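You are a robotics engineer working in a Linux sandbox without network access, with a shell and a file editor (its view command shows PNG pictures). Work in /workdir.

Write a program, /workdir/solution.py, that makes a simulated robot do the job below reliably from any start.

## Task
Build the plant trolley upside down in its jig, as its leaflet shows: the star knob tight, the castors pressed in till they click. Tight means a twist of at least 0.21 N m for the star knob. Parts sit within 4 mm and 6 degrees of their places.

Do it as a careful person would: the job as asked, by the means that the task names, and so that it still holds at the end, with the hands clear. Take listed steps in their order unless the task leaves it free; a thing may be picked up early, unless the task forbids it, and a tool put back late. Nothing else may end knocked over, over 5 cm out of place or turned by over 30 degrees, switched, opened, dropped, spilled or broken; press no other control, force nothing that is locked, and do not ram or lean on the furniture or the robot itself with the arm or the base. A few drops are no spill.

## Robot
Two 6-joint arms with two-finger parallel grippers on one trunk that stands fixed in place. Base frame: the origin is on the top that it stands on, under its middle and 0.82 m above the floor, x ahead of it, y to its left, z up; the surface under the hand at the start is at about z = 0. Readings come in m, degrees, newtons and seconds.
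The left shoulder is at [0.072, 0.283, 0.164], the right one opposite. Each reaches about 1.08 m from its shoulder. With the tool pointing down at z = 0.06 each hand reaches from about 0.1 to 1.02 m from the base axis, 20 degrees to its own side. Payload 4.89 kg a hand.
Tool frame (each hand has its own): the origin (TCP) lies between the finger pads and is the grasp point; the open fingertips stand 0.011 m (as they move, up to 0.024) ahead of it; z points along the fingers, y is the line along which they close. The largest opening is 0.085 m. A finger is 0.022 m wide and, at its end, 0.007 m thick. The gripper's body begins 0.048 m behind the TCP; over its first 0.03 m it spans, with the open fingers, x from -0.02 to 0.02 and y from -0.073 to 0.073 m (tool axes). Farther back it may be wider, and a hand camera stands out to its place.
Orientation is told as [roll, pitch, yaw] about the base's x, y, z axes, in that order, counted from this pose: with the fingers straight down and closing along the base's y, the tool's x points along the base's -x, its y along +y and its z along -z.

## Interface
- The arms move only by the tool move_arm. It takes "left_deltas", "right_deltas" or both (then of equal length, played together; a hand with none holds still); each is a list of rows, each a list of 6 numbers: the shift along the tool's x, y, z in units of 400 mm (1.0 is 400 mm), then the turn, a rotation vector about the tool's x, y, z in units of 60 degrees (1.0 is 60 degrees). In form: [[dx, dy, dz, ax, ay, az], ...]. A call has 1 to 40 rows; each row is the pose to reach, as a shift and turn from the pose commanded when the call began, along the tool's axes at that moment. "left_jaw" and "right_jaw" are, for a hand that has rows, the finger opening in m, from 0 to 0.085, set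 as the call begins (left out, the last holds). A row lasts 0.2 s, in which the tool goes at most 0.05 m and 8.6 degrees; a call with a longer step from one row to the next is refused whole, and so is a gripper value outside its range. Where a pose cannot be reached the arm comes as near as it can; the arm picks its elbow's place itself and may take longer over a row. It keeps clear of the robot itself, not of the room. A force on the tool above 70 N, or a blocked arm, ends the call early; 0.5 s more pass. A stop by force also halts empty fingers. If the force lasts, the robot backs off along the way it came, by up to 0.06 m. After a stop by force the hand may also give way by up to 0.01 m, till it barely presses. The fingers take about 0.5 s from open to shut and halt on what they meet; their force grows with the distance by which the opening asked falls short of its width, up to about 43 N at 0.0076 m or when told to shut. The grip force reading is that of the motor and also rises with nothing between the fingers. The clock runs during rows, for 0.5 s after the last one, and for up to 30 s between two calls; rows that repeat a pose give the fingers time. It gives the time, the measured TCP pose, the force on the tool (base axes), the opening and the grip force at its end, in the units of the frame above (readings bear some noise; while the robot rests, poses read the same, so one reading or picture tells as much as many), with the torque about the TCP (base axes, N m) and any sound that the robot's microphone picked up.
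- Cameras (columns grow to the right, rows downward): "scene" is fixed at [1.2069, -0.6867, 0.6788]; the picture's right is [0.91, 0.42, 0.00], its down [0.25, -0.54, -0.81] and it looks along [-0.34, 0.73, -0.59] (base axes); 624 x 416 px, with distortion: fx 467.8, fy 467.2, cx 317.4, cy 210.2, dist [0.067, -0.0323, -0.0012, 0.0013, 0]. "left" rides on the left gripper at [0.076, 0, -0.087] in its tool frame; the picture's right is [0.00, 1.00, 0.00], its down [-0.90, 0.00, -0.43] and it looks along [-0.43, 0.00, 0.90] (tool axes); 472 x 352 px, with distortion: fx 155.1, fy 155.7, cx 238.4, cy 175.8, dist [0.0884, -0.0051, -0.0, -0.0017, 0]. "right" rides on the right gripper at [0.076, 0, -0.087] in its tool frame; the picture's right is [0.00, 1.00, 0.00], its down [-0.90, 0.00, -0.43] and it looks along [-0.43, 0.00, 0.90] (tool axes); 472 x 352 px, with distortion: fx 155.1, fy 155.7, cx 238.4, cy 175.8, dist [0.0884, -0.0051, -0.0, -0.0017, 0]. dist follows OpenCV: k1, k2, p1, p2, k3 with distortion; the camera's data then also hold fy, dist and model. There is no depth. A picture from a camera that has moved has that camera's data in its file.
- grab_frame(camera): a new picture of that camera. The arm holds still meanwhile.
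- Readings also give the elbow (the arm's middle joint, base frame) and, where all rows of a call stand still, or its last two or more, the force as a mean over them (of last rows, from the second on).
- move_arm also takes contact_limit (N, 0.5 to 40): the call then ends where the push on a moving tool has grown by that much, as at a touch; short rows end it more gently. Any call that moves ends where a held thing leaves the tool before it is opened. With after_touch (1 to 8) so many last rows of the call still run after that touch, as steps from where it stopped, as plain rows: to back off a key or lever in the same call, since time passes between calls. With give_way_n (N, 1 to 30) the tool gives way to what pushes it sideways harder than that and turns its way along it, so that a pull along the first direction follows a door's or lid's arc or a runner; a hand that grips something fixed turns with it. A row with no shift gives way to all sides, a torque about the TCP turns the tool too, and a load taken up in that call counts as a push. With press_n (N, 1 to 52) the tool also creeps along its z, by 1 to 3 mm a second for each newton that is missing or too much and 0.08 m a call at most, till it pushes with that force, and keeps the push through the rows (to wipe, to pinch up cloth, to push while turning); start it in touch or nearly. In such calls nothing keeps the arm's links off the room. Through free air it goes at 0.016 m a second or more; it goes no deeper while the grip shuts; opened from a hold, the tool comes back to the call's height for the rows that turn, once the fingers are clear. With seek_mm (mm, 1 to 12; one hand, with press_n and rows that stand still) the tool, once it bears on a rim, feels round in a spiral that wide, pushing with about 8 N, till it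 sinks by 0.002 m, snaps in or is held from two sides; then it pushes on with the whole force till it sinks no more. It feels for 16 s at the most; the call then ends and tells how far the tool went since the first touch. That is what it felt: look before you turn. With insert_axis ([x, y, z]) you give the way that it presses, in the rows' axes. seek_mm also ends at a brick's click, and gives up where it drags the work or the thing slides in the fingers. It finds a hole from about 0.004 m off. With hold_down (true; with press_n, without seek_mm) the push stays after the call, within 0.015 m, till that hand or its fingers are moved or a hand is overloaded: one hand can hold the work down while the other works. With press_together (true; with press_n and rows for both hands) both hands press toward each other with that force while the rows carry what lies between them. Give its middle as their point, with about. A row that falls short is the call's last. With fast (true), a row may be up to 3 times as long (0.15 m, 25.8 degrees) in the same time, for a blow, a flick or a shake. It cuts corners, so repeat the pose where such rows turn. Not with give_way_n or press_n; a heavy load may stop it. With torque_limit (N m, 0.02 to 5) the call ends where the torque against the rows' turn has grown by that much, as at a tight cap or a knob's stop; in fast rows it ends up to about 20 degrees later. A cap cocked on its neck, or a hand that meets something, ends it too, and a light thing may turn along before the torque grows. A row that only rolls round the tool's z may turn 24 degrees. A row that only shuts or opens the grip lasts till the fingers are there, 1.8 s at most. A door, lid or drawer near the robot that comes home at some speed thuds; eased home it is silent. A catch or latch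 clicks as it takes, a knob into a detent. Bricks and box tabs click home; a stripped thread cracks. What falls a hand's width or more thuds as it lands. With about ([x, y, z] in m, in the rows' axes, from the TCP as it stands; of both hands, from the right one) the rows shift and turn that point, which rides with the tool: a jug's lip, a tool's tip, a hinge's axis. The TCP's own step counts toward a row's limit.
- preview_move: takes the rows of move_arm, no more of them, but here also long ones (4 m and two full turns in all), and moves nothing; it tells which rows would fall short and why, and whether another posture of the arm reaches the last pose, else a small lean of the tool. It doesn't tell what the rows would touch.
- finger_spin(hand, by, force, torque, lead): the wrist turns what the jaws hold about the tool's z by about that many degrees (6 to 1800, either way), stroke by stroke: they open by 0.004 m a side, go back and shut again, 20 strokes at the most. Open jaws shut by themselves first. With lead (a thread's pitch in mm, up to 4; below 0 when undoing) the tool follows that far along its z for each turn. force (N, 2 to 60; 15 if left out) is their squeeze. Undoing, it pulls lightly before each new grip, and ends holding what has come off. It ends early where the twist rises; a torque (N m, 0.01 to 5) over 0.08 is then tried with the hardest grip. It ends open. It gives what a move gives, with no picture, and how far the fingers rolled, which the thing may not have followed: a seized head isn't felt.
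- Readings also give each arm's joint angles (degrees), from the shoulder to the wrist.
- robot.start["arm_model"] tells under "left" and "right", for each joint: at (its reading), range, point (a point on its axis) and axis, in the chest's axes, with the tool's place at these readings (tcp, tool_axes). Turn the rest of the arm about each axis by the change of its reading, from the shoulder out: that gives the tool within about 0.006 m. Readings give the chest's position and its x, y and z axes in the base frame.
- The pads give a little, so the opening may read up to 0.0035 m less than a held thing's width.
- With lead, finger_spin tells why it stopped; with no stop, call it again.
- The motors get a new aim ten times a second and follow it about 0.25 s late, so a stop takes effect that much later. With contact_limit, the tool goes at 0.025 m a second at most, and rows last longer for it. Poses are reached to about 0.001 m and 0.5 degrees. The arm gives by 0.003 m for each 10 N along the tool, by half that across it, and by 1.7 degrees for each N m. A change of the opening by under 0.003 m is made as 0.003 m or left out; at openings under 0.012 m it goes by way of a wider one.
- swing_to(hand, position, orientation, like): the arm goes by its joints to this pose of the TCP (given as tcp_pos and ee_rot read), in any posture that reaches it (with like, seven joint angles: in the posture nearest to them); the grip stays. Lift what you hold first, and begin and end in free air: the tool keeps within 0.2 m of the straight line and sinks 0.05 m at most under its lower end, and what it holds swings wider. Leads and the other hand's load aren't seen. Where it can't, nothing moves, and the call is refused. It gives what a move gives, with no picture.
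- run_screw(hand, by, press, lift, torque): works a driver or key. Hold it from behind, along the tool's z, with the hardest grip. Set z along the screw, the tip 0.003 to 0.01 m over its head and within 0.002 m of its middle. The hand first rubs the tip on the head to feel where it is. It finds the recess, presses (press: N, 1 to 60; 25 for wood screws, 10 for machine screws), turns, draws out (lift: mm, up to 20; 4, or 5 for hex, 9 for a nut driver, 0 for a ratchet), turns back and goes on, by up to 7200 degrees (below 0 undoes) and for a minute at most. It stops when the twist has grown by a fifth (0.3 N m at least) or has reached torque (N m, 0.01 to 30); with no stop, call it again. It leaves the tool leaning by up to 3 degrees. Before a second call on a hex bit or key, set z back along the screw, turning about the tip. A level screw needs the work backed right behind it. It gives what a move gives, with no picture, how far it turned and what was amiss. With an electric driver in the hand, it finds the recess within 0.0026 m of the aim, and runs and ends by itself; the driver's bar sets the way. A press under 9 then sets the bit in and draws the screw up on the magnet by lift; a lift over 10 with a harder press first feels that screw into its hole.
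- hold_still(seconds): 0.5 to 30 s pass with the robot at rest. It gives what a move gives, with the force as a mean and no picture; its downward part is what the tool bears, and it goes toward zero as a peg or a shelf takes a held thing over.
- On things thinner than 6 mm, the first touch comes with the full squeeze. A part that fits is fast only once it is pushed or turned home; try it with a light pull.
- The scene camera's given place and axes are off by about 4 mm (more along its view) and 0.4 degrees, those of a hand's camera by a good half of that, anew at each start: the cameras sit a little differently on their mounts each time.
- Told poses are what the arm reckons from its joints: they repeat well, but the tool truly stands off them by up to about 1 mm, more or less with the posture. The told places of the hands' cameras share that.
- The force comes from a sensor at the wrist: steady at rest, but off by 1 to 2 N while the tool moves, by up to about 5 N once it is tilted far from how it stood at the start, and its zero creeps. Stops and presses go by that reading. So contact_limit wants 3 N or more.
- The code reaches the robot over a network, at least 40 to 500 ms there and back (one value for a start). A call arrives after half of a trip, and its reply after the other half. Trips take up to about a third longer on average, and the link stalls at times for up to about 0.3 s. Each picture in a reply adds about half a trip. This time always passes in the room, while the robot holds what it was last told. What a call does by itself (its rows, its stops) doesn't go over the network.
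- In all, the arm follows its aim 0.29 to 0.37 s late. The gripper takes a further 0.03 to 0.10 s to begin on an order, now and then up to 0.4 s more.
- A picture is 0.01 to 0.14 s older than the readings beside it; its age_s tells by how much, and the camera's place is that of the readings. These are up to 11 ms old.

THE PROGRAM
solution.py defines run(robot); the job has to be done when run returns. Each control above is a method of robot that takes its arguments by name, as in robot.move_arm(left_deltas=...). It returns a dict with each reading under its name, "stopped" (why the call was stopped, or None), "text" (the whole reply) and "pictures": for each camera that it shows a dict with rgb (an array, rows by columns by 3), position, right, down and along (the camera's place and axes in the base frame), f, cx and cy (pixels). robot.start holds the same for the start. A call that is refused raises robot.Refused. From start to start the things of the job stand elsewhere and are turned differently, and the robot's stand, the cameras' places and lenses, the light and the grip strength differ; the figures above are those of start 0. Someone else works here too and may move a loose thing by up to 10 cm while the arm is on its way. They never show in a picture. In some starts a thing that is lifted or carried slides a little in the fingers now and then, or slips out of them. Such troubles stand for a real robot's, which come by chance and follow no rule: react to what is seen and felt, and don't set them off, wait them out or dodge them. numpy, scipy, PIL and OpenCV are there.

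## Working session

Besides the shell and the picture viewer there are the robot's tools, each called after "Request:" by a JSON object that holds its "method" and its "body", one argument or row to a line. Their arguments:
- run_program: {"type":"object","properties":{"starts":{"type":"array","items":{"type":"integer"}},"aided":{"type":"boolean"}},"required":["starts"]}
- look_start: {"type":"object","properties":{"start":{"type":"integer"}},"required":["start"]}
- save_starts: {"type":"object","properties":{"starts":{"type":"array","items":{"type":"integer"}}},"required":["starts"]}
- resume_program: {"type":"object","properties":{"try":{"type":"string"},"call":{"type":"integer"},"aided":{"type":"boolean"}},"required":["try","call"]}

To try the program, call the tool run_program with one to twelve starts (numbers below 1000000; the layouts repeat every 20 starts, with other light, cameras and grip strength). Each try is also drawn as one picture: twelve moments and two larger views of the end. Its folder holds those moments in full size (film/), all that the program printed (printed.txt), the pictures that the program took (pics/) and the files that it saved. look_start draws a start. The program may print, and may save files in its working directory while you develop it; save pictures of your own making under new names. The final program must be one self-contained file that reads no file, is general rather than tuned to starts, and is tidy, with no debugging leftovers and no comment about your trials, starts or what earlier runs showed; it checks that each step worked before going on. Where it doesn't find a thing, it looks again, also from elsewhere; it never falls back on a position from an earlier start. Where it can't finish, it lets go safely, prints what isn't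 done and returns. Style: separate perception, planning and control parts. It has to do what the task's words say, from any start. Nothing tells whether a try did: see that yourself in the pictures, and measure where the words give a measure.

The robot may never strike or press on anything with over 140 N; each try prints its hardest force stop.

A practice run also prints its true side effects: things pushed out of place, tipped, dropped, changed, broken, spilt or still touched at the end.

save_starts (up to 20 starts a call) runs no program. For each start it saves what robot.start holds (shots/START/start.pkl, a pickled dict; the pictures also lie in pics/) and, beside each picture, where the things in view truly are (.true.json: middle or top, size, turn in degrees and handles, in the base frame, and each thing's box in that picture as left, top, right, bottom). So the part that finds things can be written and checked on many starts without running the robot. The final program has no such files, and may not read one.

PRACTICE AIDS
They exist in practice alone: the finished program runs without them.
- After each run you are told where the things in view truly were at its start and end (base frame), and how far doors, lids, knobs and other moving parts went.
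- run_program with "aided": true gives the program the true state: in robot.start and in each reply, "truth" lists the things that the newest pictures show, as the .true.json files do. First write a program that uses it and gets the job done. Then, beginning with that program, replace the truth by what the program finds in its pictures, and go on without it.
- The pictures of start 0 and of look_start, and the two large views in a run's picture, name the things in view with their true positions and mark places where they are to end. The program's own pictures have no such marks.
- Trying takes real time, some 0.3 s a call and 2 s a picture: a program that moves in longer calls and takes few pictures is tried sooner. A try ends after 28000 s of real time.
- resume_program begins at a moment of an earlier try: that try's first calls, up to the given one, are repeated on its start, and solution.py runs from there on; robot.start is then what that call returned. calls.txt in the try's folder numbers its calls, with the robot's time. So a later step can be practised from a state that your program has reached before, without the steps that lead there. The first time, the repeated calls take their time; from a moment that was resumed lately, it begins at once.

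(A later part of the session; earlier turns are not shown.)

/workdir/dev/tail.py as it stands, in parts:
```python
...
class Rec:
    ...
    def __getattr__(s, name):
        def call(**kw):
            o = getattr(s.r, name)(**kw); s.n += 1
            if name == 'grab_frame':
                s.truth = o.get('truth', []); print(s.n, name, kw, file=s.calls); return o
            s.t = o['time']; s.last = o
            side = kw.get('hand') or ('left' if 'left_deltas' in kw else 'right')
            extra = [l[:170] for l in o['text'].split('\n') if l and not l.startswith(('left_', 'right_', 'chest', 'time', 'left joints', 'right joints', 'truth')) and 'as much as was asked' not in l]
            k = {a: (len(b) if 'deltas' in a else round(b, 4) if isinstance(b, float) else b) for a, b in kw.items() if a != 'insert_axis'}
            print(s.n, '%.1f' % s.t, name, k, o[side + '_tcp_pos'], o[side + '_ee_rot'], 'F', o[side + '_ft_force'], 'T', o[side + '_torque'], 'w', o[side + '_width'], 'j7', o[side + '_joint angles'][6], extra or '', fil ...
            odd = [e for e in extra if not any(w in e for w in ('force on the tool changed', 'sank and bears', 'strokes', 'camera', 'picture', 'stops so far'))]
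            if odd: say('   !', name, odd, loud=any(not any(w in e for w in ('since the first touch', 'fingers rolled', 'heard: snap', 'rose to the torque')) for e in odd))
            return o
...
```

Request:
{"method": "run_program", "body": {
  "starts": [127,128,129,130,131,132],
  "aided": true
}}

```text
start 127: the program ran to its end; ended at 1779 s after 651 calls; force stops 0; side effects: none; picture: runs/022_start127/film.png
truly, at the start (base frame, m): cross beam middle [0.855, -0.125, 0.024], turned -180.0 degrees; wide washer middle [0.95, 0.2, 0.026], turned 90.0 degrees; end guard middle [0.926, -0.295, 0.021], turned 180.0 degrees; castor socket middle [0.955, 0.305, 0.027], turned 90.0 degrees; end guard middle [0.93, -0.203, 0.021], turned 90.0 degrees; castor socket middle [0.955, 0.365, 0.027], turned 90.0 degrees; end guard middle [0.82, -0.299, 0.021], turned -90.0 degrees; castor socket middle [0.955, 0.425, 0.027], turned 90.0 degrees; end guard middle [0.816, -0.207, 0.021], turned 180.0 degrees; castor socket middle [0.955, 0.485, 0.027], turned 90.0 degrees; star knob middle [0.76, 0.2, 0.023], turned 90.0 degrees; twin castor middle [0.755, 0.354, 0.049], turned 90.0 degrees; twin castor middle [0.755, 0.469, 0.049], turned 90.0 degrees; twin castor middle [0.84, 0.354, 0.049], turned 90.0 degrees; twin castor middle [0.84, 0.469, 0.049], turned 90.0 degrees; trolley leaflet middle [0.569, 0.102, 0.133], turned 90.0 degrees
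truly, at the end (base frame, m): cross beam middle [0.854, 0.089, 0.024], turned -180.0 degrees; wide washer middle [0.855, 0.089, 0.037], turned 70.0 degrees; end guard middle [0.854, -0.032, 0.03], turned -90.0 degrees; castor socket middle [0.971, 0.09, 0.032], turned 75.0 degrees; end guard middle [0.735, 0.089, 0.03], turned -180.0 degrees; castor socket middle [0.854, -0.027, 0.032], turned 73.0 degrees; end guard middle [0.854, 0.209, 0.03], turned 90.0 degrees; castor socket middle [0.739, 0.088, 0.032], turned -36.0 degrees; end guard middle [0.974, 0.09, 0.03], turned 0.0 degrees; castor socket middle [0.854, 0.205, 0.032], turned 74.0 degrees; star knob middle [0.855, 0.089, 0.049], turned 62.0 degrees; twin castor middle [0.748, 0.23, 0.036], turned 96.0 degrees; twin castor middle [0.957, 0.09, 0.059], turned -179.0 degrees; twin castor middle [0.84, 0.354, 0.049], turned 90.0 degrees; twin castor middle [0.854, 0.219, 0.059], turned 91.0 degrees; shelf pin middle [0.667, -0.415, 0.005], turned 31.0 degrees
truly, parts that move: island left top drawer slides from 0 (shut) to 351 (open) mm: 0 at the start, 0 to 0 on the way, 0 at the end; island right top drawer slides from 0 (shut) to 351 (open) mm: 0 at the start, 0 to 0 on the way, 0 at the end
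w 21 dtilt 3
Trying again: the castor is not where it was.
[599 1586] study castor [751.2  10.8  34.2]
[606 1601] tumbled castor at [742.9  11.4  37. ] -> [765.8   8.4  22.6] yaw 113 tilt 95 match 0.53 true-est [-0.5  0.4 -1.5] dyaw -20 dtilt -5
[606 1601] searched castor True [765.8   8.4  22.6] yaw 113 tilt 95 true-est [-0.5  0.4 -1.5] dyaw -20 dtilt -5 [([0.751, 0.011, 0.033], 93.0, 90)]
[606 1601] == plan castor right [765.8   8.4  22.6] yaw 113 tilt 95 cost 24.2 pinch 38 lean 13 -> stop [ 800.  -288.4   25.9] yaw 90 tilt 52 19s
[608 1632] sight castor False 0.46 moved [0. 0. 0.] 0.0 true-est [-0.5  0.4 -1.5] dyaw -20 dtilt -5
Trying again: the castor is not where it was.
[608 1632] study castor [751.5  10.6  34.5]
[614 1644] tumbled castor at [742.9  11.4  37. ] -> [764.    8.5  20.5] yaw 82 tilt 89 match 0.61 true-est [-0.1  0.3 -0.8] dyaw 11 dtilt 1
[614 1644] searched castor True [764.    8.5  20.5] yaw 82 tilt 89 true-est [-0.1  0.3 -0.8] dyaw 11 dtilt 1 [([0.751, 0.011, 0.033], 93.0, 90)]
[614 1644] drag castor [764.    8.5  20.5] yaw 82 tilt 89
[619 1666] study castor [751.1  10.7  33.8]
[625 1675] tumbled castor at [730.9  11.4  37. ] -> [757.1   8.7  27. ] yaw -179 tilt 106 match 0.57 true-est [-0.8 -0.3 -0. ] dyaw -3 dtilt 12
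[625 1675] searched castor True [757.1   8.7  27. ] yaw -179 tilt 106 true-est [-0.8 -0.3 -0. ] dyaw -3 dtilt 12 [([0.74, 0.009, 0.036], 178.0, 118)]
[625 1675] == plan castor right [757.1   8.7  27. ] yaw -179 tilt 106 cost 14.5 pinch 38 lean 2 -> stop [749.8 207.2  25.9] yaw -90 tilt 52 17s
[627 1703] sight castor True 0.53 moved [-2.4  0.4  0. ] 1.0 true-est [ 1.6 -0.3 -0. ] dyaw -4 dtilt 12
[636 1719] held castor  nom 0.51 best 0.61 shift [-0.  -0.4  0. ] turn [ 0.  0. -0.] true-est [ 0.1 -1.3 -0.8] dyaw 1 dtilt 12
[640 1729] study castor [749.9 209.5  42.3]
[647 1745] tumbled castor at [748.8 239.4  25. ] -> [750.  212.1  30.6] yaw 98 tilt 117 match 0.69 true-est [-0.1  0.4 -0.5] dyaw -2 dtilt 1
[647 1745] searched castor True [750.  212.1  30.6] yaw 98 tilt 117 true-est [-0.1  0.4 -0.5] dyaw -2 dtilt 1 [([0.748, 0.23, 0.036], 96.0, 118)]
[647 1745] == plan castor left [750.  212.1  30.6] yaw 98 tilt 117 cost 16.9 pinch 38 lean 12 -> stop [749.8 211.6  25.9] yaw 90 tilt 52 17s
[649 1774] sight castor False 0.41 moved [0. 0. 0.] 0.0 true-est [-0.1  0.4 -0.5] dyaw -2 dtilt 1
Trying again: the castor is not where it was.
Giving up: the castor could not be fitted.
Not done: 2 x castor.
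[651 1778] real 2659 s, cpu 607 s

start 128: the program ran to its end; ended at 1034 s after 458 calls; force stops 0; side effects: none; picture: runs/022_start128/film.png
truly, at the start (base frame, m): cross beam middle [0.855, -0.125, 0.024], turned 180.0 degrees; wide washer middle [0.95, 0.2, 0.026], turned 90.0 degrees; end guard middle [0.926, -0.295, 0.021], turned 180.0 degrees; castor socket middle [0.955, 0.305, 0.027], turned 90.0 degrees; end guard middle [0.93, -0.204, 0.021], turned 90.0 degrees; castor socket middle [0.955, 0.365, 0.027], turned 90.0 degrees; end guard middle [0.82, -0.299, 0.021], turned -90.0 degrees; castor socket middle [0.955, 0.425, 0.027], turned 90.0 degrees; end guard middle [0.816, -0.207, 0.021], turned 180.0 degrees; castor socket middle [0.955, 0.485, 0.027], turned 90.0 degrees; star knob middle [0.76, 0.2, 0.023], turned 90.0 degrees; twin castor middle [0.755, 0.354, 0.049], turned 90.0 degrees; twin castor middle [0.755, 0.469, 0.049], turned 90.0 degrees; twin castor middle [0.84, 0.354, 0.049], turned 90.0 degrees; twin castor middle [0.84, 0.469, 0.049], turned 90.0 degrees; trolley leaflet middle [0.579, 0.045, 0.133], turned 90.0 degrees
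truly, at the end (base frame, m): cross beam middle [0.854, 0.09, 0.024], turned -180.0 degrees; wide washer middle [0.854, 0.089, 0.037], turned 72.0 degrees; end guard middle [0.854, -0.03, 0.03], turned -90.0 degrees; castor socket middle [0.854, -0.026, 0.032], turned 77.0 degrees; end guard middle [0.734, 0.09, 0.03], turned -180.0 degrees; castor socket middle [0.739, 0.089, 0.032], turned 54.0 degrees; end guard middle [0.854, 0.209, 0.03], turned 90.0 degrees; castor socket middle [0.971, 0.09, 0.032], turned 75.0 degrees; end guard middle [0.974, 0.09, 0.03], turned 0.0 degrees; castor socket middle [0.855, 0.206, 0.032], turned -84.0 degrees; star knob middle [0.855, 0.09, 0.049], turned 69.0 degrees; twin castor middle [0.854, -0.013, 0.059], turned 91.0 degrees; twin castor middle [0.957, 0.09, 0.059], turned -180.0 degrees; twin castor middle [0.725, 0.089, 0.059], turned -180.0 degrees; twin castor middle [0.855, 0.219, 0.059], turned 90.0 degrees; shelf pin middle [0.667, -0.415, 0.005], turned 31.0 degrees
truly, parts that move: island left top drawer slides from 0 (shut) to 351 (open) mm: 0 at the start, 0 to 0 on the way, 0 at the end; island right top drawer slides from 0 (shut) to 351 (open) mm: 0 at the start, 0 to 0 on the way, 0 at the end
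[64 161] INJECT drop washer [918.  179.4  70.3] yaw 146 tilt 0
Trying again: the washer slipped out.
[67 166] study washer [918.  179.3  69.2]
[73 175] tumbled washer at [915.8 183.3  21. ] -> [916.9 184.6  15. ] yaw -76 tilt 0 match 0.89 true-est [0.1 0.4 0.5] dyaw 0 dtilt -0
[73 175] searched washer True [916.9 184.6  15. ] yaw -76 tilt 0 true-est [0.1 0.4 0.5] dyaw 0 dtilt -0 [([0.917, 0.185, 0.014], 86.0, 0)]
[251 638] INJECT drop socket [952.7 484.  142.3] yaw 150 tilt 0
Trying again: the socket slipped out.
[258 649] study socket [1002.   495.5   18.6]
[265 665] tumbled socket at [1008.   495.5   18.6] -> [1008.   496.6   12. ] yaw 80 tilt 180 match 0.83 true-est [-1.   0.4  0. ] dyaw 0 dtilt 0
[265 665] searched socket True [1008.   496.6   12. ] yaw 80 tilt 180 true-est [-1.   0.4  0. ] dyaw 0 dtilt 0 [([1.007, 0.497, 0.025], 142.0, 180)]
[265 665] == plan socket left [1008.   496.6   12. ] yaw 80 tilt 180 cost 39.2 pinch 14 lean 60 -> stop [742.3 221.   22.8] yaw -60 tilt 100 37s
[268 704] sight socket True 0.83 moved [ 1.7 -4.   0. ] -0.1 true-est [-2.6  4.4  0. ] dyaw 0 dtilt 0
[280 724] study socket [749.4 209.6  22.3]
[286 733] tumbled socket at [750.7 203.9  18.6] -> [744.4 216.8  24.4] yaw 31 tilt 78 match 0.87 true-est [ 0.4  0.2 -0.6] dyaw 0 dtilt -1
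[286 733] searched socket True [744.4 216.8  24.4] yaw 31 tilt 78 true-est [ 0.4  0.2 -0.6] dyaw 0 dtilt -1 [([0.751, 0.206, 0.021], -116.0, 77)]
[286 733] == plan socket left [744.4 216.8  24.4] yaw 31 tilt 78 cost 19.2 pinch 22 lean 48 -> stop [748.7 209.9  38. ] yaw 105 tilt 0 51s
The trolley is built.
[458 1034] real 1896 s, cpu 261 s

start 129: the program ran to its end; ended at 1164 s after 466 calls; force stops 0; side effects: none; picture: runs/022_start129/film.png
truly, at the start (base frame, m): cross beam middle [0.855, -0.125, 0.024], turned -180.0 degrees; wide washer middle [0.95, 0.2, 0.026], turned 90.0 degrees; end guard middle [0.926, -0.295, 0.021], turned 180.0 degrees; castor socket middle [0.955, 0.305, 0.027], turned 90.0 degrees; end guard middle [0.93, -0.203, 0.021], turned 90.0 degrees; castor socket middle [0.955, 0.365, 0.027], turned 90.0 degrees; end guard middle [0.82, -0.299, 0.021], turned -90.0 degrees; castor socket middle [0.955, 0.425, 0.027], turned 90.0 degrees; end guard middle [0.816, -0.207, 0.021], turned 180.0 degrees; castor socket middle [0.955, 0.485, 0.027], turned 90.0 degrees; star knob middle [0.76, 0.2, 0.023], turned 90.0 degrees; twin castor middle [0.755, 0.354, 0.049], turned 90.0 degrees; twin castor middle [0.755, 0.469, 0.049], turned 90.0 degrees; twin castor middle [0.84, 0.354, 0.049], turned 90.0 degrees; twin castor middle [0.84, 0.469, 0.049], turned 90.0 degrees; pencil middle [0.425, -0.14, 0.004], turned -95.0 degrees
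truly, at the end (base frame, m): cross beam middle [0.856, 0.089, 0.024], turned 0.0 degrees; wide washer middle [0.855, 0.089, 0.037], turned 83.0 degrees; end guard middle [0.856, -0.031, 0.03], turned -90.0 degrees; castor socket middle [0.972, 0.09, 0.032], turned 73.0 degrees; end guard middle [0.736, 0.089, 0.03], turned -180.0 degrees; castor socket middle [0.856, -0.027, 0.032], turned 72.0 degrees; end guard middle [0.856, 0.209, 0.03], turned 90.0 degrees; castor socket middle [0.856, 0.205, 0.032], turned -4.0 degrees; end guard middle [0.975, 0.089, 0.03], turned 0.0 degrees; castor socket middle [0.74, 0.089, 0.032], turned 60.0 degrees; star knob middle [0.856, 0.089, 0.049], turned 60.0 degrees; twin castor middle [0.856, -0.013, 0.059], turned 90.0 degrees; twin castor middle [0.958, 0.089, 0.059], turned -180.0 degrees; twin castor middle [0.726, 0.089, 0.059], turned -180.0 degrees; twin castor middle [0.856, 0.219, 0.059], turned 90.0 degrees; shelf pin middle [0.667, -0.415, 0.005], turned 31.0 degrees
truly, parts that move: island left top drawer slides from 0 (shut) to 351 (open) mm: 0 at the start, 0 to 0 on the way, 0 at the end; island right top drawer slides from 0 (shut) to 351 (open) mm: 0 at the start, 0 to 0 on the way, 0 at the end
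[45 144] INJECT drop cross beam [817.7  55.2  99.9] yaw -0 tilt 0
Trying again: the cross beam slipped out.
[55 167] study cross beam [808.9  57.1  25.2]
[62 184] tumbled cross beam at [793.9  57.1  37.2] -> [813.   55.7  56.3] yaw -180 tilt 10 match 0.87 true-est [-1.  -0.7 -0.5] dyaw -0 dtilt 0
[62 184] searched cross beam True [813.   55.7  56.3] yaw -180 tilt 10 true-est [-1.  -0.7 -0.5] dyaw -0 dtilt 0 [([0.814, 0.055, 0.044], 180.0, 10)]
[90 242] INJECT drop washer [860.9 149.8  91.2] yaw -56 tilt 0
Trying again: the washer slipped out.
[98 257] study washer [859.8 150.1  21. ]
[105 274] tumbled washer at [859.8 150.1  33. ] -> [861.3 150.1  39. ] yaw 114 tilt 0 match 0.92 true-est [-0.3 -0.1  0.5] dyaw 0 dtilt 0
[105 274] searched washer True [861.3 150.1  39. ] yaw 114 tilt 0 true-est [-0.3 -0.1  0.5] dyaw 0 dtilt 0 [([0.861, 0.15, 0.038], 79.0, 0)]
[282 778] INJECT drop socket [821.6 237.1 111.4] yaw 136 tilt 0
Trying again: the socket slipped out.
[289 792] study socket [733.6 273.   18.6]
[296 810] tumbled socket at [733.6 273.   18.6] -> [747.7 268.1  24.8] yaw -99 tilt 77 match 0.93 true-est [ 0.3  0.  -0.8] dyaw 0 dtilt 0
[296 810] searched socket True [747.7 268.1  24.8] yaw -99 tilt 77 true-est [ 0.3  0.  -0.8] dyaw 0 dtilt 0 [([0.736, 0.272, 0.021], 72.0, 77)]
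[296 810] == plan socket left [747.7 268.1  24.8] yaw -99 tilt 77 cost 19.6 pinch 22 lean 17 -> stop [750. -15.  38.] yaw 75 tilt 0 45s
The trolley is built.
[466 1163] real 1954 s, cpu 230 s

start 130: the program ran to its end; ended at 1843 s after 781 calls; force stops 0; side effects: none; picture: runs/022_start130/film.png
truly, at the start (base frame, m): cross beam middle [0.855, -0.125, 0.024], turned -180.0 degrees; wide washer middle [0.95, 0.2, 0.026], turned 90.0 degrees; end guard middle [0.926, -0.295, 0.021], turned 180.0 degrees; castor socket middle [0.955, 0.305, 0.027], turned 90.0 degrees; end guard middle [0.93, -0.203, 0.021], turned 90.0 degrees; castor socket middle [0.955, 0.365, 0.027], turned 90.0 degrees; end guard middle [0.82, -0.299, 0.021], turned -90.0 degrees; castor socket middle [0.955, 0.425, 0.027], turned 90.0 degrees; end guard middle [0.816, -0.207, 0.021], turned 180.0 degrees; castor socket middle [0.955, 0.485, 0.027], turned 90.0 degrees; star knob middle [0.76, 0.2, 0.023], turned 90.0 degrees; twin castor middle [0.755, 0.354, 0.049], turned 90.0 degrees; twin castor middle [0.755, 0.469, 0.049], turned 90.0 degrees; twin castor middle [0.84, 0.354, 0.049], turned 90.0 degrees; twin castor middle [0.84, 0.469, 0.049], turned 90.0 degrees; wooden dowel middle [0.416, 0.385, 0.007], turned -91.0 degrees
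truly, at the end (base frame, m): cross beam middle [0.855, 0.091, 0.024], turned 180.0 degrees; wide washer middle [0.855, 0.091, 0.037], turned 87.0 degrees; end guard middle [0.854, -0.03, 0.03], turned -91.0 degrees; castor socket middle [0.971, 0.091, 0.032], turned 110.0 degrees; end guard middle [0.736, 0.091, 0.03], turned 180.0 degrees; castor socket middle [0.855, -0.026, 0.032], turned 54.0 degrees; end guard middle [0.856, 0.21, 0.03], turned 90.0 degrees; castor socket middle [0.739, 0.091, 0.032], turned 54.0 degrees; end guard middle [0.975, 0.091, 0.03], turned 0.0 degrees; castor socket middle [0.856, 0.206, 0.032], turned 66.0 degrees; star knob middle [0.855, 0.091, 0.049], turned 64.0 degrees; twin castor middle [0.854, -0.012, 0.059], turned 90.0 degrees; twin castor middle [0.958, 0.09, 0.059], turned -179.0 degrees; twin castor middle [0.726, 0.091, 0.059], turned -179.0 degrees; twin castor middle [0.856, 0.22, 0.059], turned 91.0 degrees; shelf pin middle [0.667, -0.415, 0.005], turned 31.0 degrees
truly, parts that move: island left top drawer slides from 0 (shut) to 351 (open) mm: 0 at the start, 0 to 0 on the way, 0 at the end; island right top drawer slides from 0 (shut) to 351 (open) mm: 0 at the start, 0 to 0 on the way, 0 at the end
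tilt 0 match 0.91 true-est [-0.7 -0.6  0. ] dyaw 0 dtilt 0
[494 1274] searched socket True [923.7 138.6  38. ] yaw -42 tilt 0 true-est [-0.7 -0.6  0. ] dyaw 0 dtilt 0 [([0.923, 0.138, 0.025], 70.0, 0)]
[521 1323] INJECT drop socket [914.5 417.2 141.7] yaw 146 tilt 0
Trying again: the socket slipped out.
[528 1335] study socket [910.5 414.1  18.6]
[535 1352] tumbled socket at [913.5 420.1  30.6] -> [914.7 417.2  38. ] yaw -4 tilt 0 match 0.94 true-est [ 0.3 -0.2  0. ] dyaw 0 dtilt -0
[535 1352] searched socket True [914.7 417.2  38. ] yaw -4 tilt 0 true-est [ 0.3 -0.2  0. ] dyaw 0 dtilt -0 [([0.915, 0.417, 0.025], 77.0, 0)]
[562 1403] INJECT drop socket [737.5 160.2 142.5] yaw -57 tilt 0
[563 1404]    ! move_arm ['heard: thud']
Trying again: the socket slipped out.
[569 1414] study socket [742.5 165.2  18.6]
[576 1430] tumbled socket at [733.5 159.2  30.6] -> [738.3 160.9  38. ] yaw 18 tilt 0 match 0.93 true-est [-0.3  0.1  0. ] dyaw 0 dtilt 0
[576 1430] searched socket True [738.3 160.9  38. ] yaw 18 tilt 0 true-est [-0.3  0.1  0. ] dyaw 0 dtilt 0 [([0.738, 0.161, 0.025], 55.0, 0)]
[603 1478] INJECT drop socket [899.9 223.  105. ] yaw 144 tilt 0
Trying again: the socket slipped out.
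[610 1491] study socket [907.5 222.1  18.6]
[617 1506] tumbled socket at [904.5 225.1  30.6] -> [900.2 222.9  38. ] yaw 81 tilt 0 match 0.93 true-est [-0.2  0.1  0. ] dyaw 0 dtilt 0
[617 1506] searched socket True [900.2 222.9  38. ] yaw 81 tilt 0 true-est [-0.2  0.1  0. ] dyaw 0 dtilt 0 [([0.9, 0.223, 0.025], 77.0, 0)]
[721 1694] INJECT drop castor [854.3  28.1 104.6] yaw 90 tilt 0
Trying again: the castor slipped out.
[728 1705] study castor [871.5  33.1  25. ]
[735 1723] tumbled castor at [862.5  33.2  49. ] -> [850.6  13.2  52.6] yaw 64 tilt 53 match 0.77 true-est [ 0.  -0.6 -0.8] dyaw -1 dtilt -2
[735 1723] searched castor True [850.6  13.2  52.6] yaw 64 tilt 53 true-est [ 0.  -0.6 -0.8] dyaw -1 dtilt -2 [([0.859, 0.029, 0.049], 63.0, 51)]
[735 1723] == plan castor right [850.6  13.2  52.6] yaw 64 tilt 53 cost 16.0 pinch 38 lean 22 -> stop [ 759.1 -274.1   28.7] yaw -120 tilt 53 17s
[751 1786] study castor [ 749.7 -290.3   26. ]
[757 1796] tumbled castor at [ 748.4 -296.8   25. ] -> [ 758.4 -275.3   26.9] yaw -122 tilt 51 match 0.71 true-est [1.3 0.1 0. ] dyaw -0 dtilt 0
[757 1796] searched castor True [ 758.4 -275.3   26.9] yaw -122 tilt 51 true-est [1.3 0.1 0. ] dyaw -0 dtilt 0 [([0.75, -0.291, 0.025], -122.0, 51)]
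The trolley is built.
[781 1843] real 2820 s, cpu 421 s

start 131: the program ran to its end; ended at 1450 s after 588 calls; force stops 0; side effects: none; picture: runs/022_start131/film.png
truly, at the start (base frame, m): cross beam middle [0.855, -0.125, 0.024], turned -180.0 degrees; wide washer middle [0.95, 0.2, 0.026], turned 90.0 degrees; end guard middle [0.926, -0.295, 0.021], turned 180.0 degrees; castor socket middle [0.955, 0.305, 0.027], turned 90.0 degrees; end guard middle [0.93, -0.203, 0.021], turned 90.0 degrees; castor socket middle [0.955, 0.365, 0.027], turned 90.0 degrees; end guard middle [0.82, -0.299, 0.021], turned -90.0 degrees; castor socket middle [0.955, 0.425, 0.027], turned 90.0 degrees; end guard middle [0.816, -0.207, 0.021], turned 180.0 degrees; castor socket middle [0.955, 0.485, 0.027], turned 90.0 degrees; star knob middle [0.76, 0.2, 0.023], turned 90.0 degrees; twin castor middle [0.755, 0.354, 0.049], turned 90.0 degrees; twin castor middle [0.755, 0.469, 0.049], turned 90.0 degrees; twin castor middle [0.84, 0.354, 0.049], turned 90.0 degrees; twin castor middle [0.84, 0.469, 0.049], turned 90.0 degrees; blue cordless driver direction switch middle [0.395, 0.669, 0.027], slid to 0.0 (shut 0.0, open 0.014)
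truly, at the end (base frame, m): cross beam middle [0.858, 0.09, 0.024], turned -180.0 degrees; wide washer middle [0.858, 0.091, 0.037], turned 36.0 degrees; end guard middle [0.859, -0.029, 0.03], turned -90.0 degrees; castor socket middle [0.859, -0.026, 0.032], turned 71.0 degrees; end guard middle [0.738, 0.089, 0.03], turned -180.0 degrees; castor socket middle [0.974, 0.091, 0.032], turned 106.0 degrees; end guard middle [0.857, 0.21, 0.03], turned 90.0 degrees; castor socket middle [0.857, 0.205, 0.032], turned 137.0 degrees; end guard middle [0.977, 0.09, 0.03], turned 0.0 degrees; castor socket middle [0.742, 0.09, 0.032], turned 49.0 degrees; star knob middle [0.858, 0.09, 0.049], turned 13.0 degrees; twin castor middle [0.729, 0.09, 0.059], turned -180.0 degrees; twin castor middle [0.961, 0.091, 0.059], turned -179.0 degrees; twin castor middle [0.858, -0.013, 0.059], turned 91.0 degrees; twin castor middle [0.857, 0.219, 0.059], turned 90.0 degrees; shelf pin middle [0.667, -0.415, 0.005], turned 31.0 degrees
truly, parts that move: blue cordless driver direction switch slides from 0 (shut) to 14 (open) mm: 0 at the start, 0 to 0 on the way, 0 at the end; island left top drawer slides from 0 (shut) to 351 (open) mm: 0 at the start, 0 to 0 on the way, 0 at the end; island right top drawer slides from 0 (shut) to 351 (open) mm: 0 at the start, 0 to 0 on the way, 0 at the end
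 1394]    ! move_arm ['hardest press of base, trunk or arm so far: 35 N']
[554 1395]    ! move_arm ['hardest press of base, trunk or arm so far: 35 N']
[555 1396]    ! move_arm ['hardest press of base, trunk or arm so far: 35 N']
[556 1397]    ! move_arm ['hardest press of base, trunk or arm so far: 35 N']
[557 1398]    ! move_arm ['heard: snap', 'hardest press of base, trunk or arm so far: 35 N']
[558 1400]    ! move_arm ['hardest press of base, trunk or arm so far: 35 N']
[559 1401]    ! move_arm ['hardest press of base, trunk or arm so far: 35 N']
[560 1403]    ! move_arm ['hardest press of base, trunk or arm so far: 35 N']
[561 1404]    ! move_arm ['hardest press of base, trunk or arm so far: 35 N']
[563 1409]    ! move_arm ['hardest press of base, trunk or arm so far: 35 N']
[564 1413]    ! move_arm ['hardest press of base, trunk or arm so far: 35 N']
[566 1415]    ! move_arm ['hardest press of base, trunk or arm so far: 35 N']
[567 1419]    ! move_arm ['hardest press of base, trunk or arm so far: 35 N']
[568 1420]    ! move_arm ['hardest press of base, trunk or arm so far: 35 N']
[569 1422]    ! move_arm ['hardest press of base, trunk or arm so far: 35 N']
[571 1424]    ! move_arm ['hardest press of base, trunk or arm so far: 35 N']
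[572 1428]    ! move_arm ['hardest press of base, trunk or arm so far: 35 N']
[574 1430]    ! move_arm ['hardest press of base, trunk or arm so far: 35 N']
[575 1431]    ! move_arm ['hardest press of base, trunk or arm so far: 35 N']
[576 1434]    ! move_arm ['hardest press of base, trunk or arm so far: 35 N']
[577 1435]    ! move_arm ['hardest press of base, trunk or arm so far: 35 N']
[578 1436]    ! move_arm ['hardest press of base, trunk or arm so far: 35 N']
[579 1437]    ! move_arm ['hardest press of base, trunk or arm so far: 35 N']
[580 1438]    ! move_arm ['hardest press of base, trunk or arm so far: 35 N']
[581 1439]    ! move_arm ['hardest press of base, trunk or arm so far: 35 N']
[582 1440]    ! move_arm ['heard: snap', 'hardest press of base, trunk or arm so far: 35 N']
[583 1442]    ! move_arm ['hardest press of base, trunk or arm so far: 35 N']
[584 1443]    ! move_arm ['hardest press of base, trunk or arm so far: 35 N']
[585 1444]    ! move_arm ['hardest press of base, trunk or arm so far: 35 N']
[586 1446]    ! move_arm ['hardest press of base, trunk or arm so far: 35 N']
[588 1450]    ! move_arm ['hardest press of base, trunk or arm so far: 35 N']
The trolley is built.
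[588 1450] real 2282 s, cpu 323 s

start 132: the program ran to its end; ended at 1409 s after 617 calls; force stops 0; side effects: none; picture: runs/022_start132/film.png
truly, at the start (base frame, m): cross beam middle [0.855, -0.125, 0.024], turned 180.0 degrees; wide washer middle [0.95, 0.2, 0.026], turned 90.0 degrees; end guard middle [0.926, -0.295, 0.021], turned 180.0 degrees; castor socket middle [0.955, 0.305, 0.027], turned 90.0 degrees; end guard middle [0.93, -0.204, 0.021], turned 90.0 degrees; castor socket middle [0.955, 0.365, 0.027], turned 90.0 degrees; end guard middle [0.82, -0.299, 0.021], turned -90.0 degrees; castor socket middle [0.955, 0.425, 0.027], turned 90.0 degrees; end guard middle [0.816, -0.207, 0.021], turned 180.0 degrees; castor socket middle [0.955, 0.485, 0.027], turned 90.0 degrees; star knob middle [0.76, 0.2, 0.023], turned 90.0 degrees; twin castor middle [0.755, 0.354, 0.049], turned 90.0 degrees; twin castor middle [0.755, 0.469, 0.049], turned 90.0 degrees; twin castor middle [0.84, 0.354, 0.049], turned 90.0 degrees; twin castor middle [0.84, 0.469, 0.049], turned 90.0 degrees; trolley leaflet middle [0.581, 0.069, 0.133], turned 90.0 degrees
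truly, at the end (base frame, m): cross beam middle [0.855, 0.09, 0.024], turned -180.0 degrees; wide washer middle [0.856, 0.09, 0.037], turned -61.0 degrees; end guard middle [0.856, -0.03, 0.03], turned -90.0 degrees; castor socket middle [0.971, 0.09, 0.032], turned 74.0 degrees; end guard middle [0.736, 0.089, 0.03], turned -180.0 degrees; castor socket middle [0.856, -0.027, 0.032], turned 60.0 degrees; end guard middle [0.856, 0.209, 0.03], turned 90.0 degrees; castor socket middle [0.856, 0.205, 0.032], turned -72.0 degrees; end guard middle [0.975, 0.09, 0.03], turned 0.0 degrees; castor socket middle [0.74, 0.089, 0.032], turned 56.0 degrees; star knob middle [0.856, 0.089, 0.049], turned 62.0 degrees; twin castor middle [0.726, 0.089, 0.059], turned -179.0 degrees; twin castor middle [0.958, 0.09, 0.059], turned -179.0 degrees; twin castor middle [0.856, -0.013, 0.059], turned 90.0 degrees; twin castor middle [0.855, 0.219, 0.059], turned 90.0 degrees; shelf pin middle [0.667, -0.415, 0.005], turned 31.0 degrees
truly, parts that move: island left top drawer slides from 0 (shut) to 351 (open) mm: 0 at the start, 0 to 0 on the way, 0 at the end; island right top drawer slides from 0 (shut) to 351 (open) mm: 0 at the start, 0 to 0 on the way, 0 at the end
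2.2  54. ] yaw -2 tilt 0 match 0.96 true-est [-0.1 -0.1  0. ] dyaw 0 dtilt 0
[259 744] searched end guard True [894.3  82.2  54. ] yaw -2 tilt 0 true-est [-0.1 -0.1  0. ] dyaw 0 dtilt 0 [([0.898, 0.082, 0.045], -2.0, 0)]
[305 829] INJECT drop end guard [834.6 125.2 105.9] yaw 136 tilt 0
Trying again: the end guard slipped out.
[313 844] study end guard [826.6 129.2  27.3]
[320 859] tumbled end guard at [829.6 132.2  39.3] -> [833.9 125.2  54. ] yaw 136 tilt 0 match 0.92 true-est [ 0.8 -0.8  0. ] dyaw 1 dtilt 0
[320 859] searched end guard True [833.9 125.2  54. ] yaw 136 tilt 0 true-est [ 0.8 -0.8  0. ] dyaw 1 dtilt 0 [([0.832, 0.127, 0.045], 137.0, 0)]
[405 997] INJECT drop socket [955.7 425.3  83.5] yaw -30 tilt 0
Trying again: the socket slipped out.
[408 1001] study socket [955.7 425.3  70.2]
[414 1011] tumbled socket at [949.6 420.2  42.6] -> [957.2 425.9  39.5] yaw -42 tilt 89 match 0.89 true-est [ 0.5 -0.2 -3.4] dyaw 0 dtilt -3
[414 1011] searched socket True [957.2 425.9  39.5] yaw -42 tilt 89 true-est [ 0.5 -0.2 -3.4] dyaw 0 dtilt -3 [([0.949, 0.416, 0.036], 127.0, 86)]
[414 1011] == plan socket left [957.2 425.9  39.5] yaw -42 tilt 89 cost 28.6 pinch 22 lean 11 -> stop [756.  199.1  23.9] yaw -60 tilt 79 53s
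[425 1061] held socket  nom 0.71 best 0.71 shift [-0.  -0.2 -0. ] turn [ 0. -0.  0.] true-est [-0.1  1.1 -4.5] dyaw 0 dtilt -3
[429 1066] study socket [749.3 210.5  25.3]
[435 1075] tumbled socket at [748.6 216.2  18.6] -> [756.8 201.2  26.9] yaw 9 tilt 71 match 0.92 true-est [-0.5  0.2 -1.8] dyaw 0 dtilt 6
[435 1075] searched socket True [756.8 201.2  26.9] yaw 9 tilt 71 true-est [-0.5  0.2 -1.8] dyaw 0 dtilt 6 [([0.75, 0.212, 0.021], -3.0, 77)]
[435 1075] == plan socket right [756.8 201.2  26.9] yaw 9 tilt 71 cost 20.8 plain lean 39 -> stop [749.6  10.2  38. ] yaw 90 tilt 0 7s
[438 1093] sight socket True 0.77 moved [ 0.6 -0.4  0. ] 1.4 true-est [-0.9  0.8 -1.8] dyaw 0 dtilt 6
Trying again: the fingers missed the socket.
[445 1104] study socket [750.9 211.2  22.8]
[452 1118] tumbled socket at [730.6 228.2  18.6] -> [726.  221.3  24.6] yaw 145 tilt 77 match 0.91 true-est [ 0.3 -0.5 -0.7] dyaw 0 dtilt -0
[452 1118] searched socket True [726.  221.3  24.6] yaw 145 tilt 77 true-est [ 0.3 -0.5 -0.7] dyaw 0 dtilt -0 [([0.735, 0.23, 0.021], -78.0, 77)]
[452 1118] == plan socket left [726.  221.3  24.6] yaw 145 tilt 77 cost 20.7 pinch 22 lean 20 -> stop [749.6 -14.8  38. ] yaw -120 tilt 0 41s
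The trolley is built.
[617 1409] real 2192 s, cpu 336 s
```

```bash
cd /workdir; sed -i "s/'picture', 'stops so far'))/'picture', 'stops so far', 'hardest press'))/" dev/tail.py; cd runs/022_start131; n=$(grep -m1 "hardest press" trace.txt | cut -d' ' -f1); echo $n; grep -v "hardest press of base, trunk or arm so far: 35 N'\]$" log.txt | awk -v n=$n -F'[][ ]' '$2>n-30 && $2<n+25' | cut -c1-230; awk -v n=$n '$1>n-4 && $1<n+5' trace.txt | cut -c1-420; grep -c leant trace.txt
```

```text
231
[207 674] study end guard [787.3 -30.   27.3]
[214 690] tumbled end guard at [784.4 -33.   27.3] -> [790.9 -26.4  30. ] yaw -138 tilt 0 match 0.94 true-est [-0.2 -0.1  0. ] dyaw -0 dtilt 0
[214 690] searched end guard True [790.9 -26.4  30. ] yaw -138 tilt 0 true-est [-0.2 -0.1  0. ] dyaw -0 dtilt 0 [([0.788, -0.029, 0.021], -138.0, 0)]
[214 690] == plan end guard left [790.9 -26.4  30. ] yaw -138 tilt 0 cost 24.0 plain lean 23 -> seat [970.6  89.7  39. ] yaw -0 tilt 0 0s
[218 707] sight end guard True 0.99 moved [-0.   0.7  0. ] -0.2 true-est [-0.1 -0.8  0. ] dyaw -0 dtilt 0
[223 715] gripped 0.91 shift [ 0.1  0.1 -0. ] true-est [-0.3 -0.8  0. ] dyaw -0 dtilt -0
[223 715] gripped w 0.0507
[227 723] held end guard  nom 0.75 best 0.88 shift [0. 0. 0.] turn [0. 0. 0.] true-est [ 1.1 -1.   0.4] dyaw 0 dtilt -0
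[227 723] sight cross beam True 0.96 moved [1.9 1.5 0. ] 0.5 true-est [-0.5 -1.2 -0. ] dyaw 1 dtilt -0
[230 728]    ! move_arm ['the left forearm leant on something, up to 10 N']
[231 733] lowered 2.2
[237 740] sight end guard True 0.98 moved [-1.  -0.7  0. ] -0.3 true-est [ 1.2 -0.4 -0. ] dyaw -0 dtilt -0
[237 740] == plan end guard right [ 820.1 -295.3   30. ] yaw -90 tilt 0 cost 5.1 plain lean 0 -> stop [749.3 -11.3  30. ] yaw -90 tilt 0 8s
[240 754] sight end guard True 1.00 moved [3.1 0.3 0. ] 0.2 true-est [ 0.7 -0.3  0. ] dyaw -0 dtilt -0
[245 761] gripped 0.88 shift [0.2 0.3 0. ] true-est [-0.6 -0.5  0. ] dyaw -0 dtilt -0
[245 761] gripped w 0.0507
[248 766] held end guard  nom 0.88 best 0.88 shift [-0. -0. -0.] turn [0. 0. 0.] true-est [-0.7 -0.2 -0.3] dyaw -0 dtilt -0
[252 774] == plan end guard left [749.6 -12.   30. ] yaw -90 tilt 0 cost 1.3 plain lean 0 -> seat [856.3 205.3  39. ] yaw 90 tilt 0 0s
[255 782] sight end guard True 1.00 moved [-1.3 -0.   0. ] -0.4 true-est [ 0.8 -0.3  0. ] dyaw 1 dtilt 0
228 725.3 move_arm {'left_deltas': 3} [0.9701, 0.091, 0.0785] [-0.1, -23.2, 0.4] F [0.2, -0.4, -0.5] T [0.09, 0.0, -0.02] w 0.0507 j7 12.6 
229 726.4 move_arm {'left_deltas': 1} [0.9698, 0.0911, 0.0696] [-0.1, -23.2, 0.4] F [0.5, -0.3, -0.5] T [0.09, 0.04, -0.02] w 0.0507 j7 12.6 
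230 728.1 move_arm {'left_deltas': 9, 'contact_limit': 5.0} [0.9701, 0.0909, 0.0657] [-0.1, -23.2, 0.4] F [0.3, -0.6, 0.5] T [0.08, 0.03, -0.02] w 0.0507 j7 12.6 ['the left forearm leant on something, up to 10 N']
231 733.2 move_arm {'left_deltas': 2, 'press_n': 8, 'seek_mm': 2} [0.9723, 0.0921, 0.053] [-0.1, -23.2, 0.5] F [0.3, -0.4, -1.1] T [0.09, -0.03, -0.04] w 0.0507 j7 12.5 ['the left tool went since the first touch: [0.0021, 0.0011, -0.0125]', 'the left forearm leant on something, up to 35 N', 'hardest press of base, trunk or arm so far: 35 N', 'stopped in row 2 (left hand): it sank and bears again, or is held from two 
232 734.8 move_arm {'left_deltas': 4, 'contact_limit': 6.0} [0.9675, 0.0914, 0.0514] [-0.1, -23.3, 0.4] F [5.4, -0.7, -1.0] T [0.06, -0.05, -0.06] w 0.0507 j7 12.6 ['the left forearm leant on something, up to 27 N', 'hardest press of base, trunk or arm so far: 35 N']
233 735.9 move_arm {'left_deltas': 1} [0.9675, 0.0913, 0.0504] [0.0, -23.2, 0.4] F [2.0, 1.0, 1.7] T [0.11, 0.0, -0.05] w 0.0507 j7 12.6 ['the left forearm leant on something, up to 6 N', 'hardest press of base, trunk or arm so far: 35 N']
234 737.4 move_arm {'left_deltas': 2, 'left_jaw': 0.065} [0.9674, 0.091, 0.0492] [-0.1, -23.2, 0.4] F [0.6, -0.2, -0.4] T [0.07, 0.04, -0.05] w 0.0652 j7 12.6 ['the left forearm leant on something, up to 9 N', 'hardest press of base, trunk or arm so far: 35 N']
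235 738.6 move_arm {'left_deltas': 2} [0.9672, 0.0907, 0.0728] [0.0, -23.2, 0.4] F [0.3, -0.3, -0.8] T [0.08, -0.01, -0.06] w 0.0652 j7 12.6 ['the left forearm leant on something, up to 10 N', 'hardest press of base, trunk or arm so far: 35 N']
6
```

```bash
cd /workdir/runs/022_start127; awk -F'[][ ]' '$2>455' log.txt | grep -v "searched\|study\|setback" | cut -c1-190
```

```text
[456 1109] sight castor True 0.74 moved [ 0.7 -0.1  0. ] 0.2 true-est [-0.  -0.5  0.8] dyaw -0 dtilt -0
[456 1109] == plan castor left [839.8 456.1  35.5] yaw 91 tilt 2 cost 0.4 plain lean 2 -> seat [853.8 206.5  45. ] yaw 91 tilt 0 0s
[459 1118] sight castor True 0.85 moved [0.4 0.2 0. ] -1.7 true-est [-0.3 -0.9  0.8] dyaw 0 dtilt -0
[464 1126] gripped 0.69 shift [-0.4  0.2  0.1] true-est [-0.1 -1.3  0.9] dyaw 0 dtilt -0
[464 1126] gripped w 0.0382
[467 1131] held castor  nom 0.80 best 0.80 shift [0.  0.2 0. ] turn [-0. -0.  0.] true-est [-0.  -1.   0.5] dyaw 1 dtilt -0
[467 1131] sight socket True 1.00 moved [ 0.3 -1.   0. ] 0.1 true-est [-0.  -0.4 -0. ] dyaw 0 dtilt -0
[470 1136] lowered 1.0
[476 1142]    ! move_arm ['heard: snap']
[476 1142] press True F [-1.   1.4 28.7] sank 1.3
[481 1148] sight castor True 0.86 moved [0.5 0.5 0. ] 0.1 true-est [-0.4 -0.1  0.8] dyaw 0 dtilt 0
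[481 1148] == plan castor left [754.6 339.9  35.5] yaw 91 tilt 2 cost 1.3 plain lean 2 -> seat [738.7  88.7  45. ] yaw -179 tilt 0 0s
[483 1150] sight castor True 0.80 moved [0.9 1.4 0. ] -0.4 true-est [-0.5 -1.   0.8] dyaw -0 dtilt -0
[488 1158] gripped 0.73 shift [0.1 0.4 0. ] true-est [ 0.9 -0.9  0.8] dyaw -0 dtilt 0
[488 1158] gripped w 0.0382
[490 1162] INJECT drop castor [725.4 264.6  89.3] yaw 3 tilt 2
[504 1191] tumbled castor at [853.8 290.4  25. ] -> [871.7 301.3  25.3] yaw -154 tilt 102 match 0.56 true-est [-0.9 -1.   0.4] dyaw 3 dtilt 16
[504 1191] == plan castor left [871.7 301.3  25.3] yaw -154 tilt 102 cost 26.8 pinch 40 lean 12 -> stop [749.4  25.   25.3] yaw -90 tilt 102 17s
[507 1224] sight castor False 0.46 moved [0. 0. 0.] 0.0 true-est [-0.9 -1.   0.4] dyaw 3 dtilt 16
[514 1236] tumbled castor at [853.8 290.4  25. ] -> [872.5 302.6  28.8] yaw -147 tilt 111 match 0.57 true-est [-0.8 -1.  -0.4] dyaw -4 dtilt 7
[514 1236] == no transfer castor
[514 1236] drag castor [872.5 302.6  28.8] yaw -147 tilt 111
[525 1283] tumbled castor at [880.8 278.4  25. ] -> [895.5 291.   25.4] yaw -143 tilt 102 match 0.61 true-est [-0.9 -0.4  0.4] dyaw -8 dtilt 16
[525 1283] == plan castor left [895.5 291.   25.4] yaw -143 tilt 102 cost 15.6 pinch 38 lean 4 -> stop [749.8 211.6  25.9] yaw 90 tilt 52 17s
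[527 1313] sight castor False 0.45 moved [0. 0. 0.] 0.0 true-est [-0.9 -0.4  0.4] dyaw -8 dtilt 16
[534 1325] tumbled castor at [877.8 278.4  25. ] -> [896.2 291.4  27. ] yaw -151 tilt 106 match 0.59 true-est [-0.9 -0.7 -0.1] dyaw 0 dtilt 12
[534 1325] == plan castor left [896.2 291.4  27. ] yaw -151 tilt 106 cost 23.8 pinch 38 lean 1 -> stop [749.8 211.6  25.9] yaw 90 tilt 52 16s
[536 1355] sight castor False 0.48 moved [0. 0. 0.] 0.0 true-est [-0.9 -0.7 -0.1] dyaw 0 dtilt 12
[543 1367] tumbled castor at [877.8 278.4  25. ] -> [896.3 291.1  26.9] yaw -154 tilt 106 match 0.58 true-est [-0.9 -0.5 -0. ] dyaw 3 dtilt 12
[543 1367] == plan castor left [896.3 291.1  26.9] yaw -154 tilt 106 cost 31.9 pinch 38 lean 1 -> stop [749.8 211.6  25.9] yaw 90 tilt 52 15s
[545 1396] sight castor False 0.48 moved [0. 0. 0.] 0.0 true-est [-0.9 -0.5 -0. ] dyaw 3 dtilt 12
[552 1408] tumbled castor at [877.8 278.4  25. ] -> [896.8 291.5  30.7] yaw -152 tilt 117 match 0.67 true-est [-0.2 -0.1 -0.5] dyaw 1 dtilt 1
[552 1408] drag castor [896.8 291.5  30.7] yaw -152 tilt 117
[563 1440] tumbled castor at [892.8 296.4  25. ] -> [907.7 305.2  20.7] yaw 120 tilt 90 match 0.53 true-est [-0.9 -0.1 -0.6] dyaw 2 dtilt 0
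[563 1440] == plan castor left [907.7 305.2  20.7] yaw 120 tilt 90 cost 36.6 pinch 40 lean 2 -> stop [763.    6.6  20.7] yaw 90 tilt 90 16s
[565 1469] sight castor True 0.50 moved [-2.2 -0.5  0. ] -1.6 true-est [ 1.5  0.  -0.6] dyaw 4 dtilt 0
[570 1476] gripped 0.55 shift [-0.9 -0.1 -0.1] true-est [ 0.1 -0.1  0.3] dyaw 21 dtilt 4
[570 1476] gripped w 0.0403
[573 1482] held castor  nom 0.58 best 0.58 shift [ 0.  -0.4  0. ] turn [-0.  0. -0.] true-est [0.5 0.2 0.2] dyaw 21 dtilt 4
[584 1503] tumbled castor at [742.9  11.4  37. ] -> [763.9   8.6  20.4] yaw 78 tilt 88 match 0.60 true-est [-0.3  0.3 -1. ] dyaw 15 dtilt 2
[584 1503] == plan castor left [763.9   8.6  20.4] yaw 78 tilt 88 cost 15.0 pinch 38 lean 10 -> stop [749.8 207.2  25.9] yaw -90 tilt 52 17s
[587 1535] sight castor False 0.43 moved [0. 0. 0.] 0.0 true-est [-0.3  0.3 -1. ] dyaw 15 dtilt 2
[595 1551] tumbled castor at [742.9  11.4  37. ] -> [763.6   8.8  20.4] yaw 72 tilt 87 match 0.59 true-est [-0.2  0.2 -1.2] dyaw 21 dtilt 3
[595 1551] == plan castor left [763.6   8.8  20.4] yaw 72 tilt 87 cost 21.8 pinch 40 lean 7 -> stop [762.3 211.4  20.4] yaw 90 tilt 87 18s
[598 1584] sight castor False 0.48 moved [0. 0. 0.] 0.0 true-est [-0.2  0.2 -1.2] dyaw 21 dtilt 3
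[606 1601] tumbled castor at [742.9  11.4  37. ] -> [765.8   8.4  22.6] yaw 113 tilt 95 match 0.53 true-est [-0.5  0.4 -1.5] dyaw -20 dtilt -5
[606 1601] == plan castor right [765.8   8.4  22.6] yaw 113 tilt 95 cost 24.2 pinch 38 lean 13 -> stop [ 800.  -288.4   25.9] yaw 90 tilt 52 19s
[608 1632] sight castor False 0.46 moved [0. 0. 0.] 0.0 true-est [-0.5  0.4 -1.5] dyaw -20 dtilt -5
[614 1644] tumbled castor at [742.9  11.4  37. ] -> [764.    8.5  20.5] yaw 82 tilt 89 match 0.61 true-est [-0.1  0.3 -0.8] dyaw 11 dtilt 1
[614 1644] drag castor [764.    8.5  20.5] yaw 82 tilt 89
[625 1675] tumbled castor at [730.9  11.4  37. ] -> [757.1   8.7  27. ] yaw -179 tilt 106 match 0.57 true-est [-0.8 -0.3 -0. ] dyaw -3 dtilt 12
[625 1675] == plan castor right [757.1   8.7  27. ] yaw -179 tilt 106 cost 14.5 pinch 38 lean 2 -> stop [749.8 207.2  25.9] yaw -90 tilt 52 17s
[627 1703] sight castor True 0.53 moved [-2.4  0.4  0. ] 1.0 true-est [ 1.6 -0.3 -0. ] dyaw -4 dtilt 12
[632 1711] gripped 0.51 shift [-1.4 -0.3  0.1] true-est [ 1.2 -1.   1. ] dyaw -3 dtilt 12
[632 1711] gripped w 0.0382
[636 1719] held castor  nom 0.51 best 0.61 shift [-0.  -0.4  0. ] turn [ 0.  0. -0.] true-est [ 0.1 -1.3 -0.8] dyaw 1 dtilt 12
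[647 1745] tumbled castor at [748.8 239.4  25. ] -> [750.  212.1  30.6] yaw 98 tilt 117 match 0.69 true-est [-0.1  0.4 -0.5] dyaw -2 dtilt 1
[647 1745] == plan castor left [750.  212.1  30.6] yaw 98 tilt 117 cost 16.9 pinch 38 lean 12 -> stop [749.8 211.6  25.9] yaw 90 tilt 52 17s
[649 1774] sight castor False 0.41 moved [0. 0. 0.] 0.0 true-est [-0.1  0.4 -0.5] dyaw -2 dtilt 1
[651 1778] real 2659 s, cpu 607 s
```

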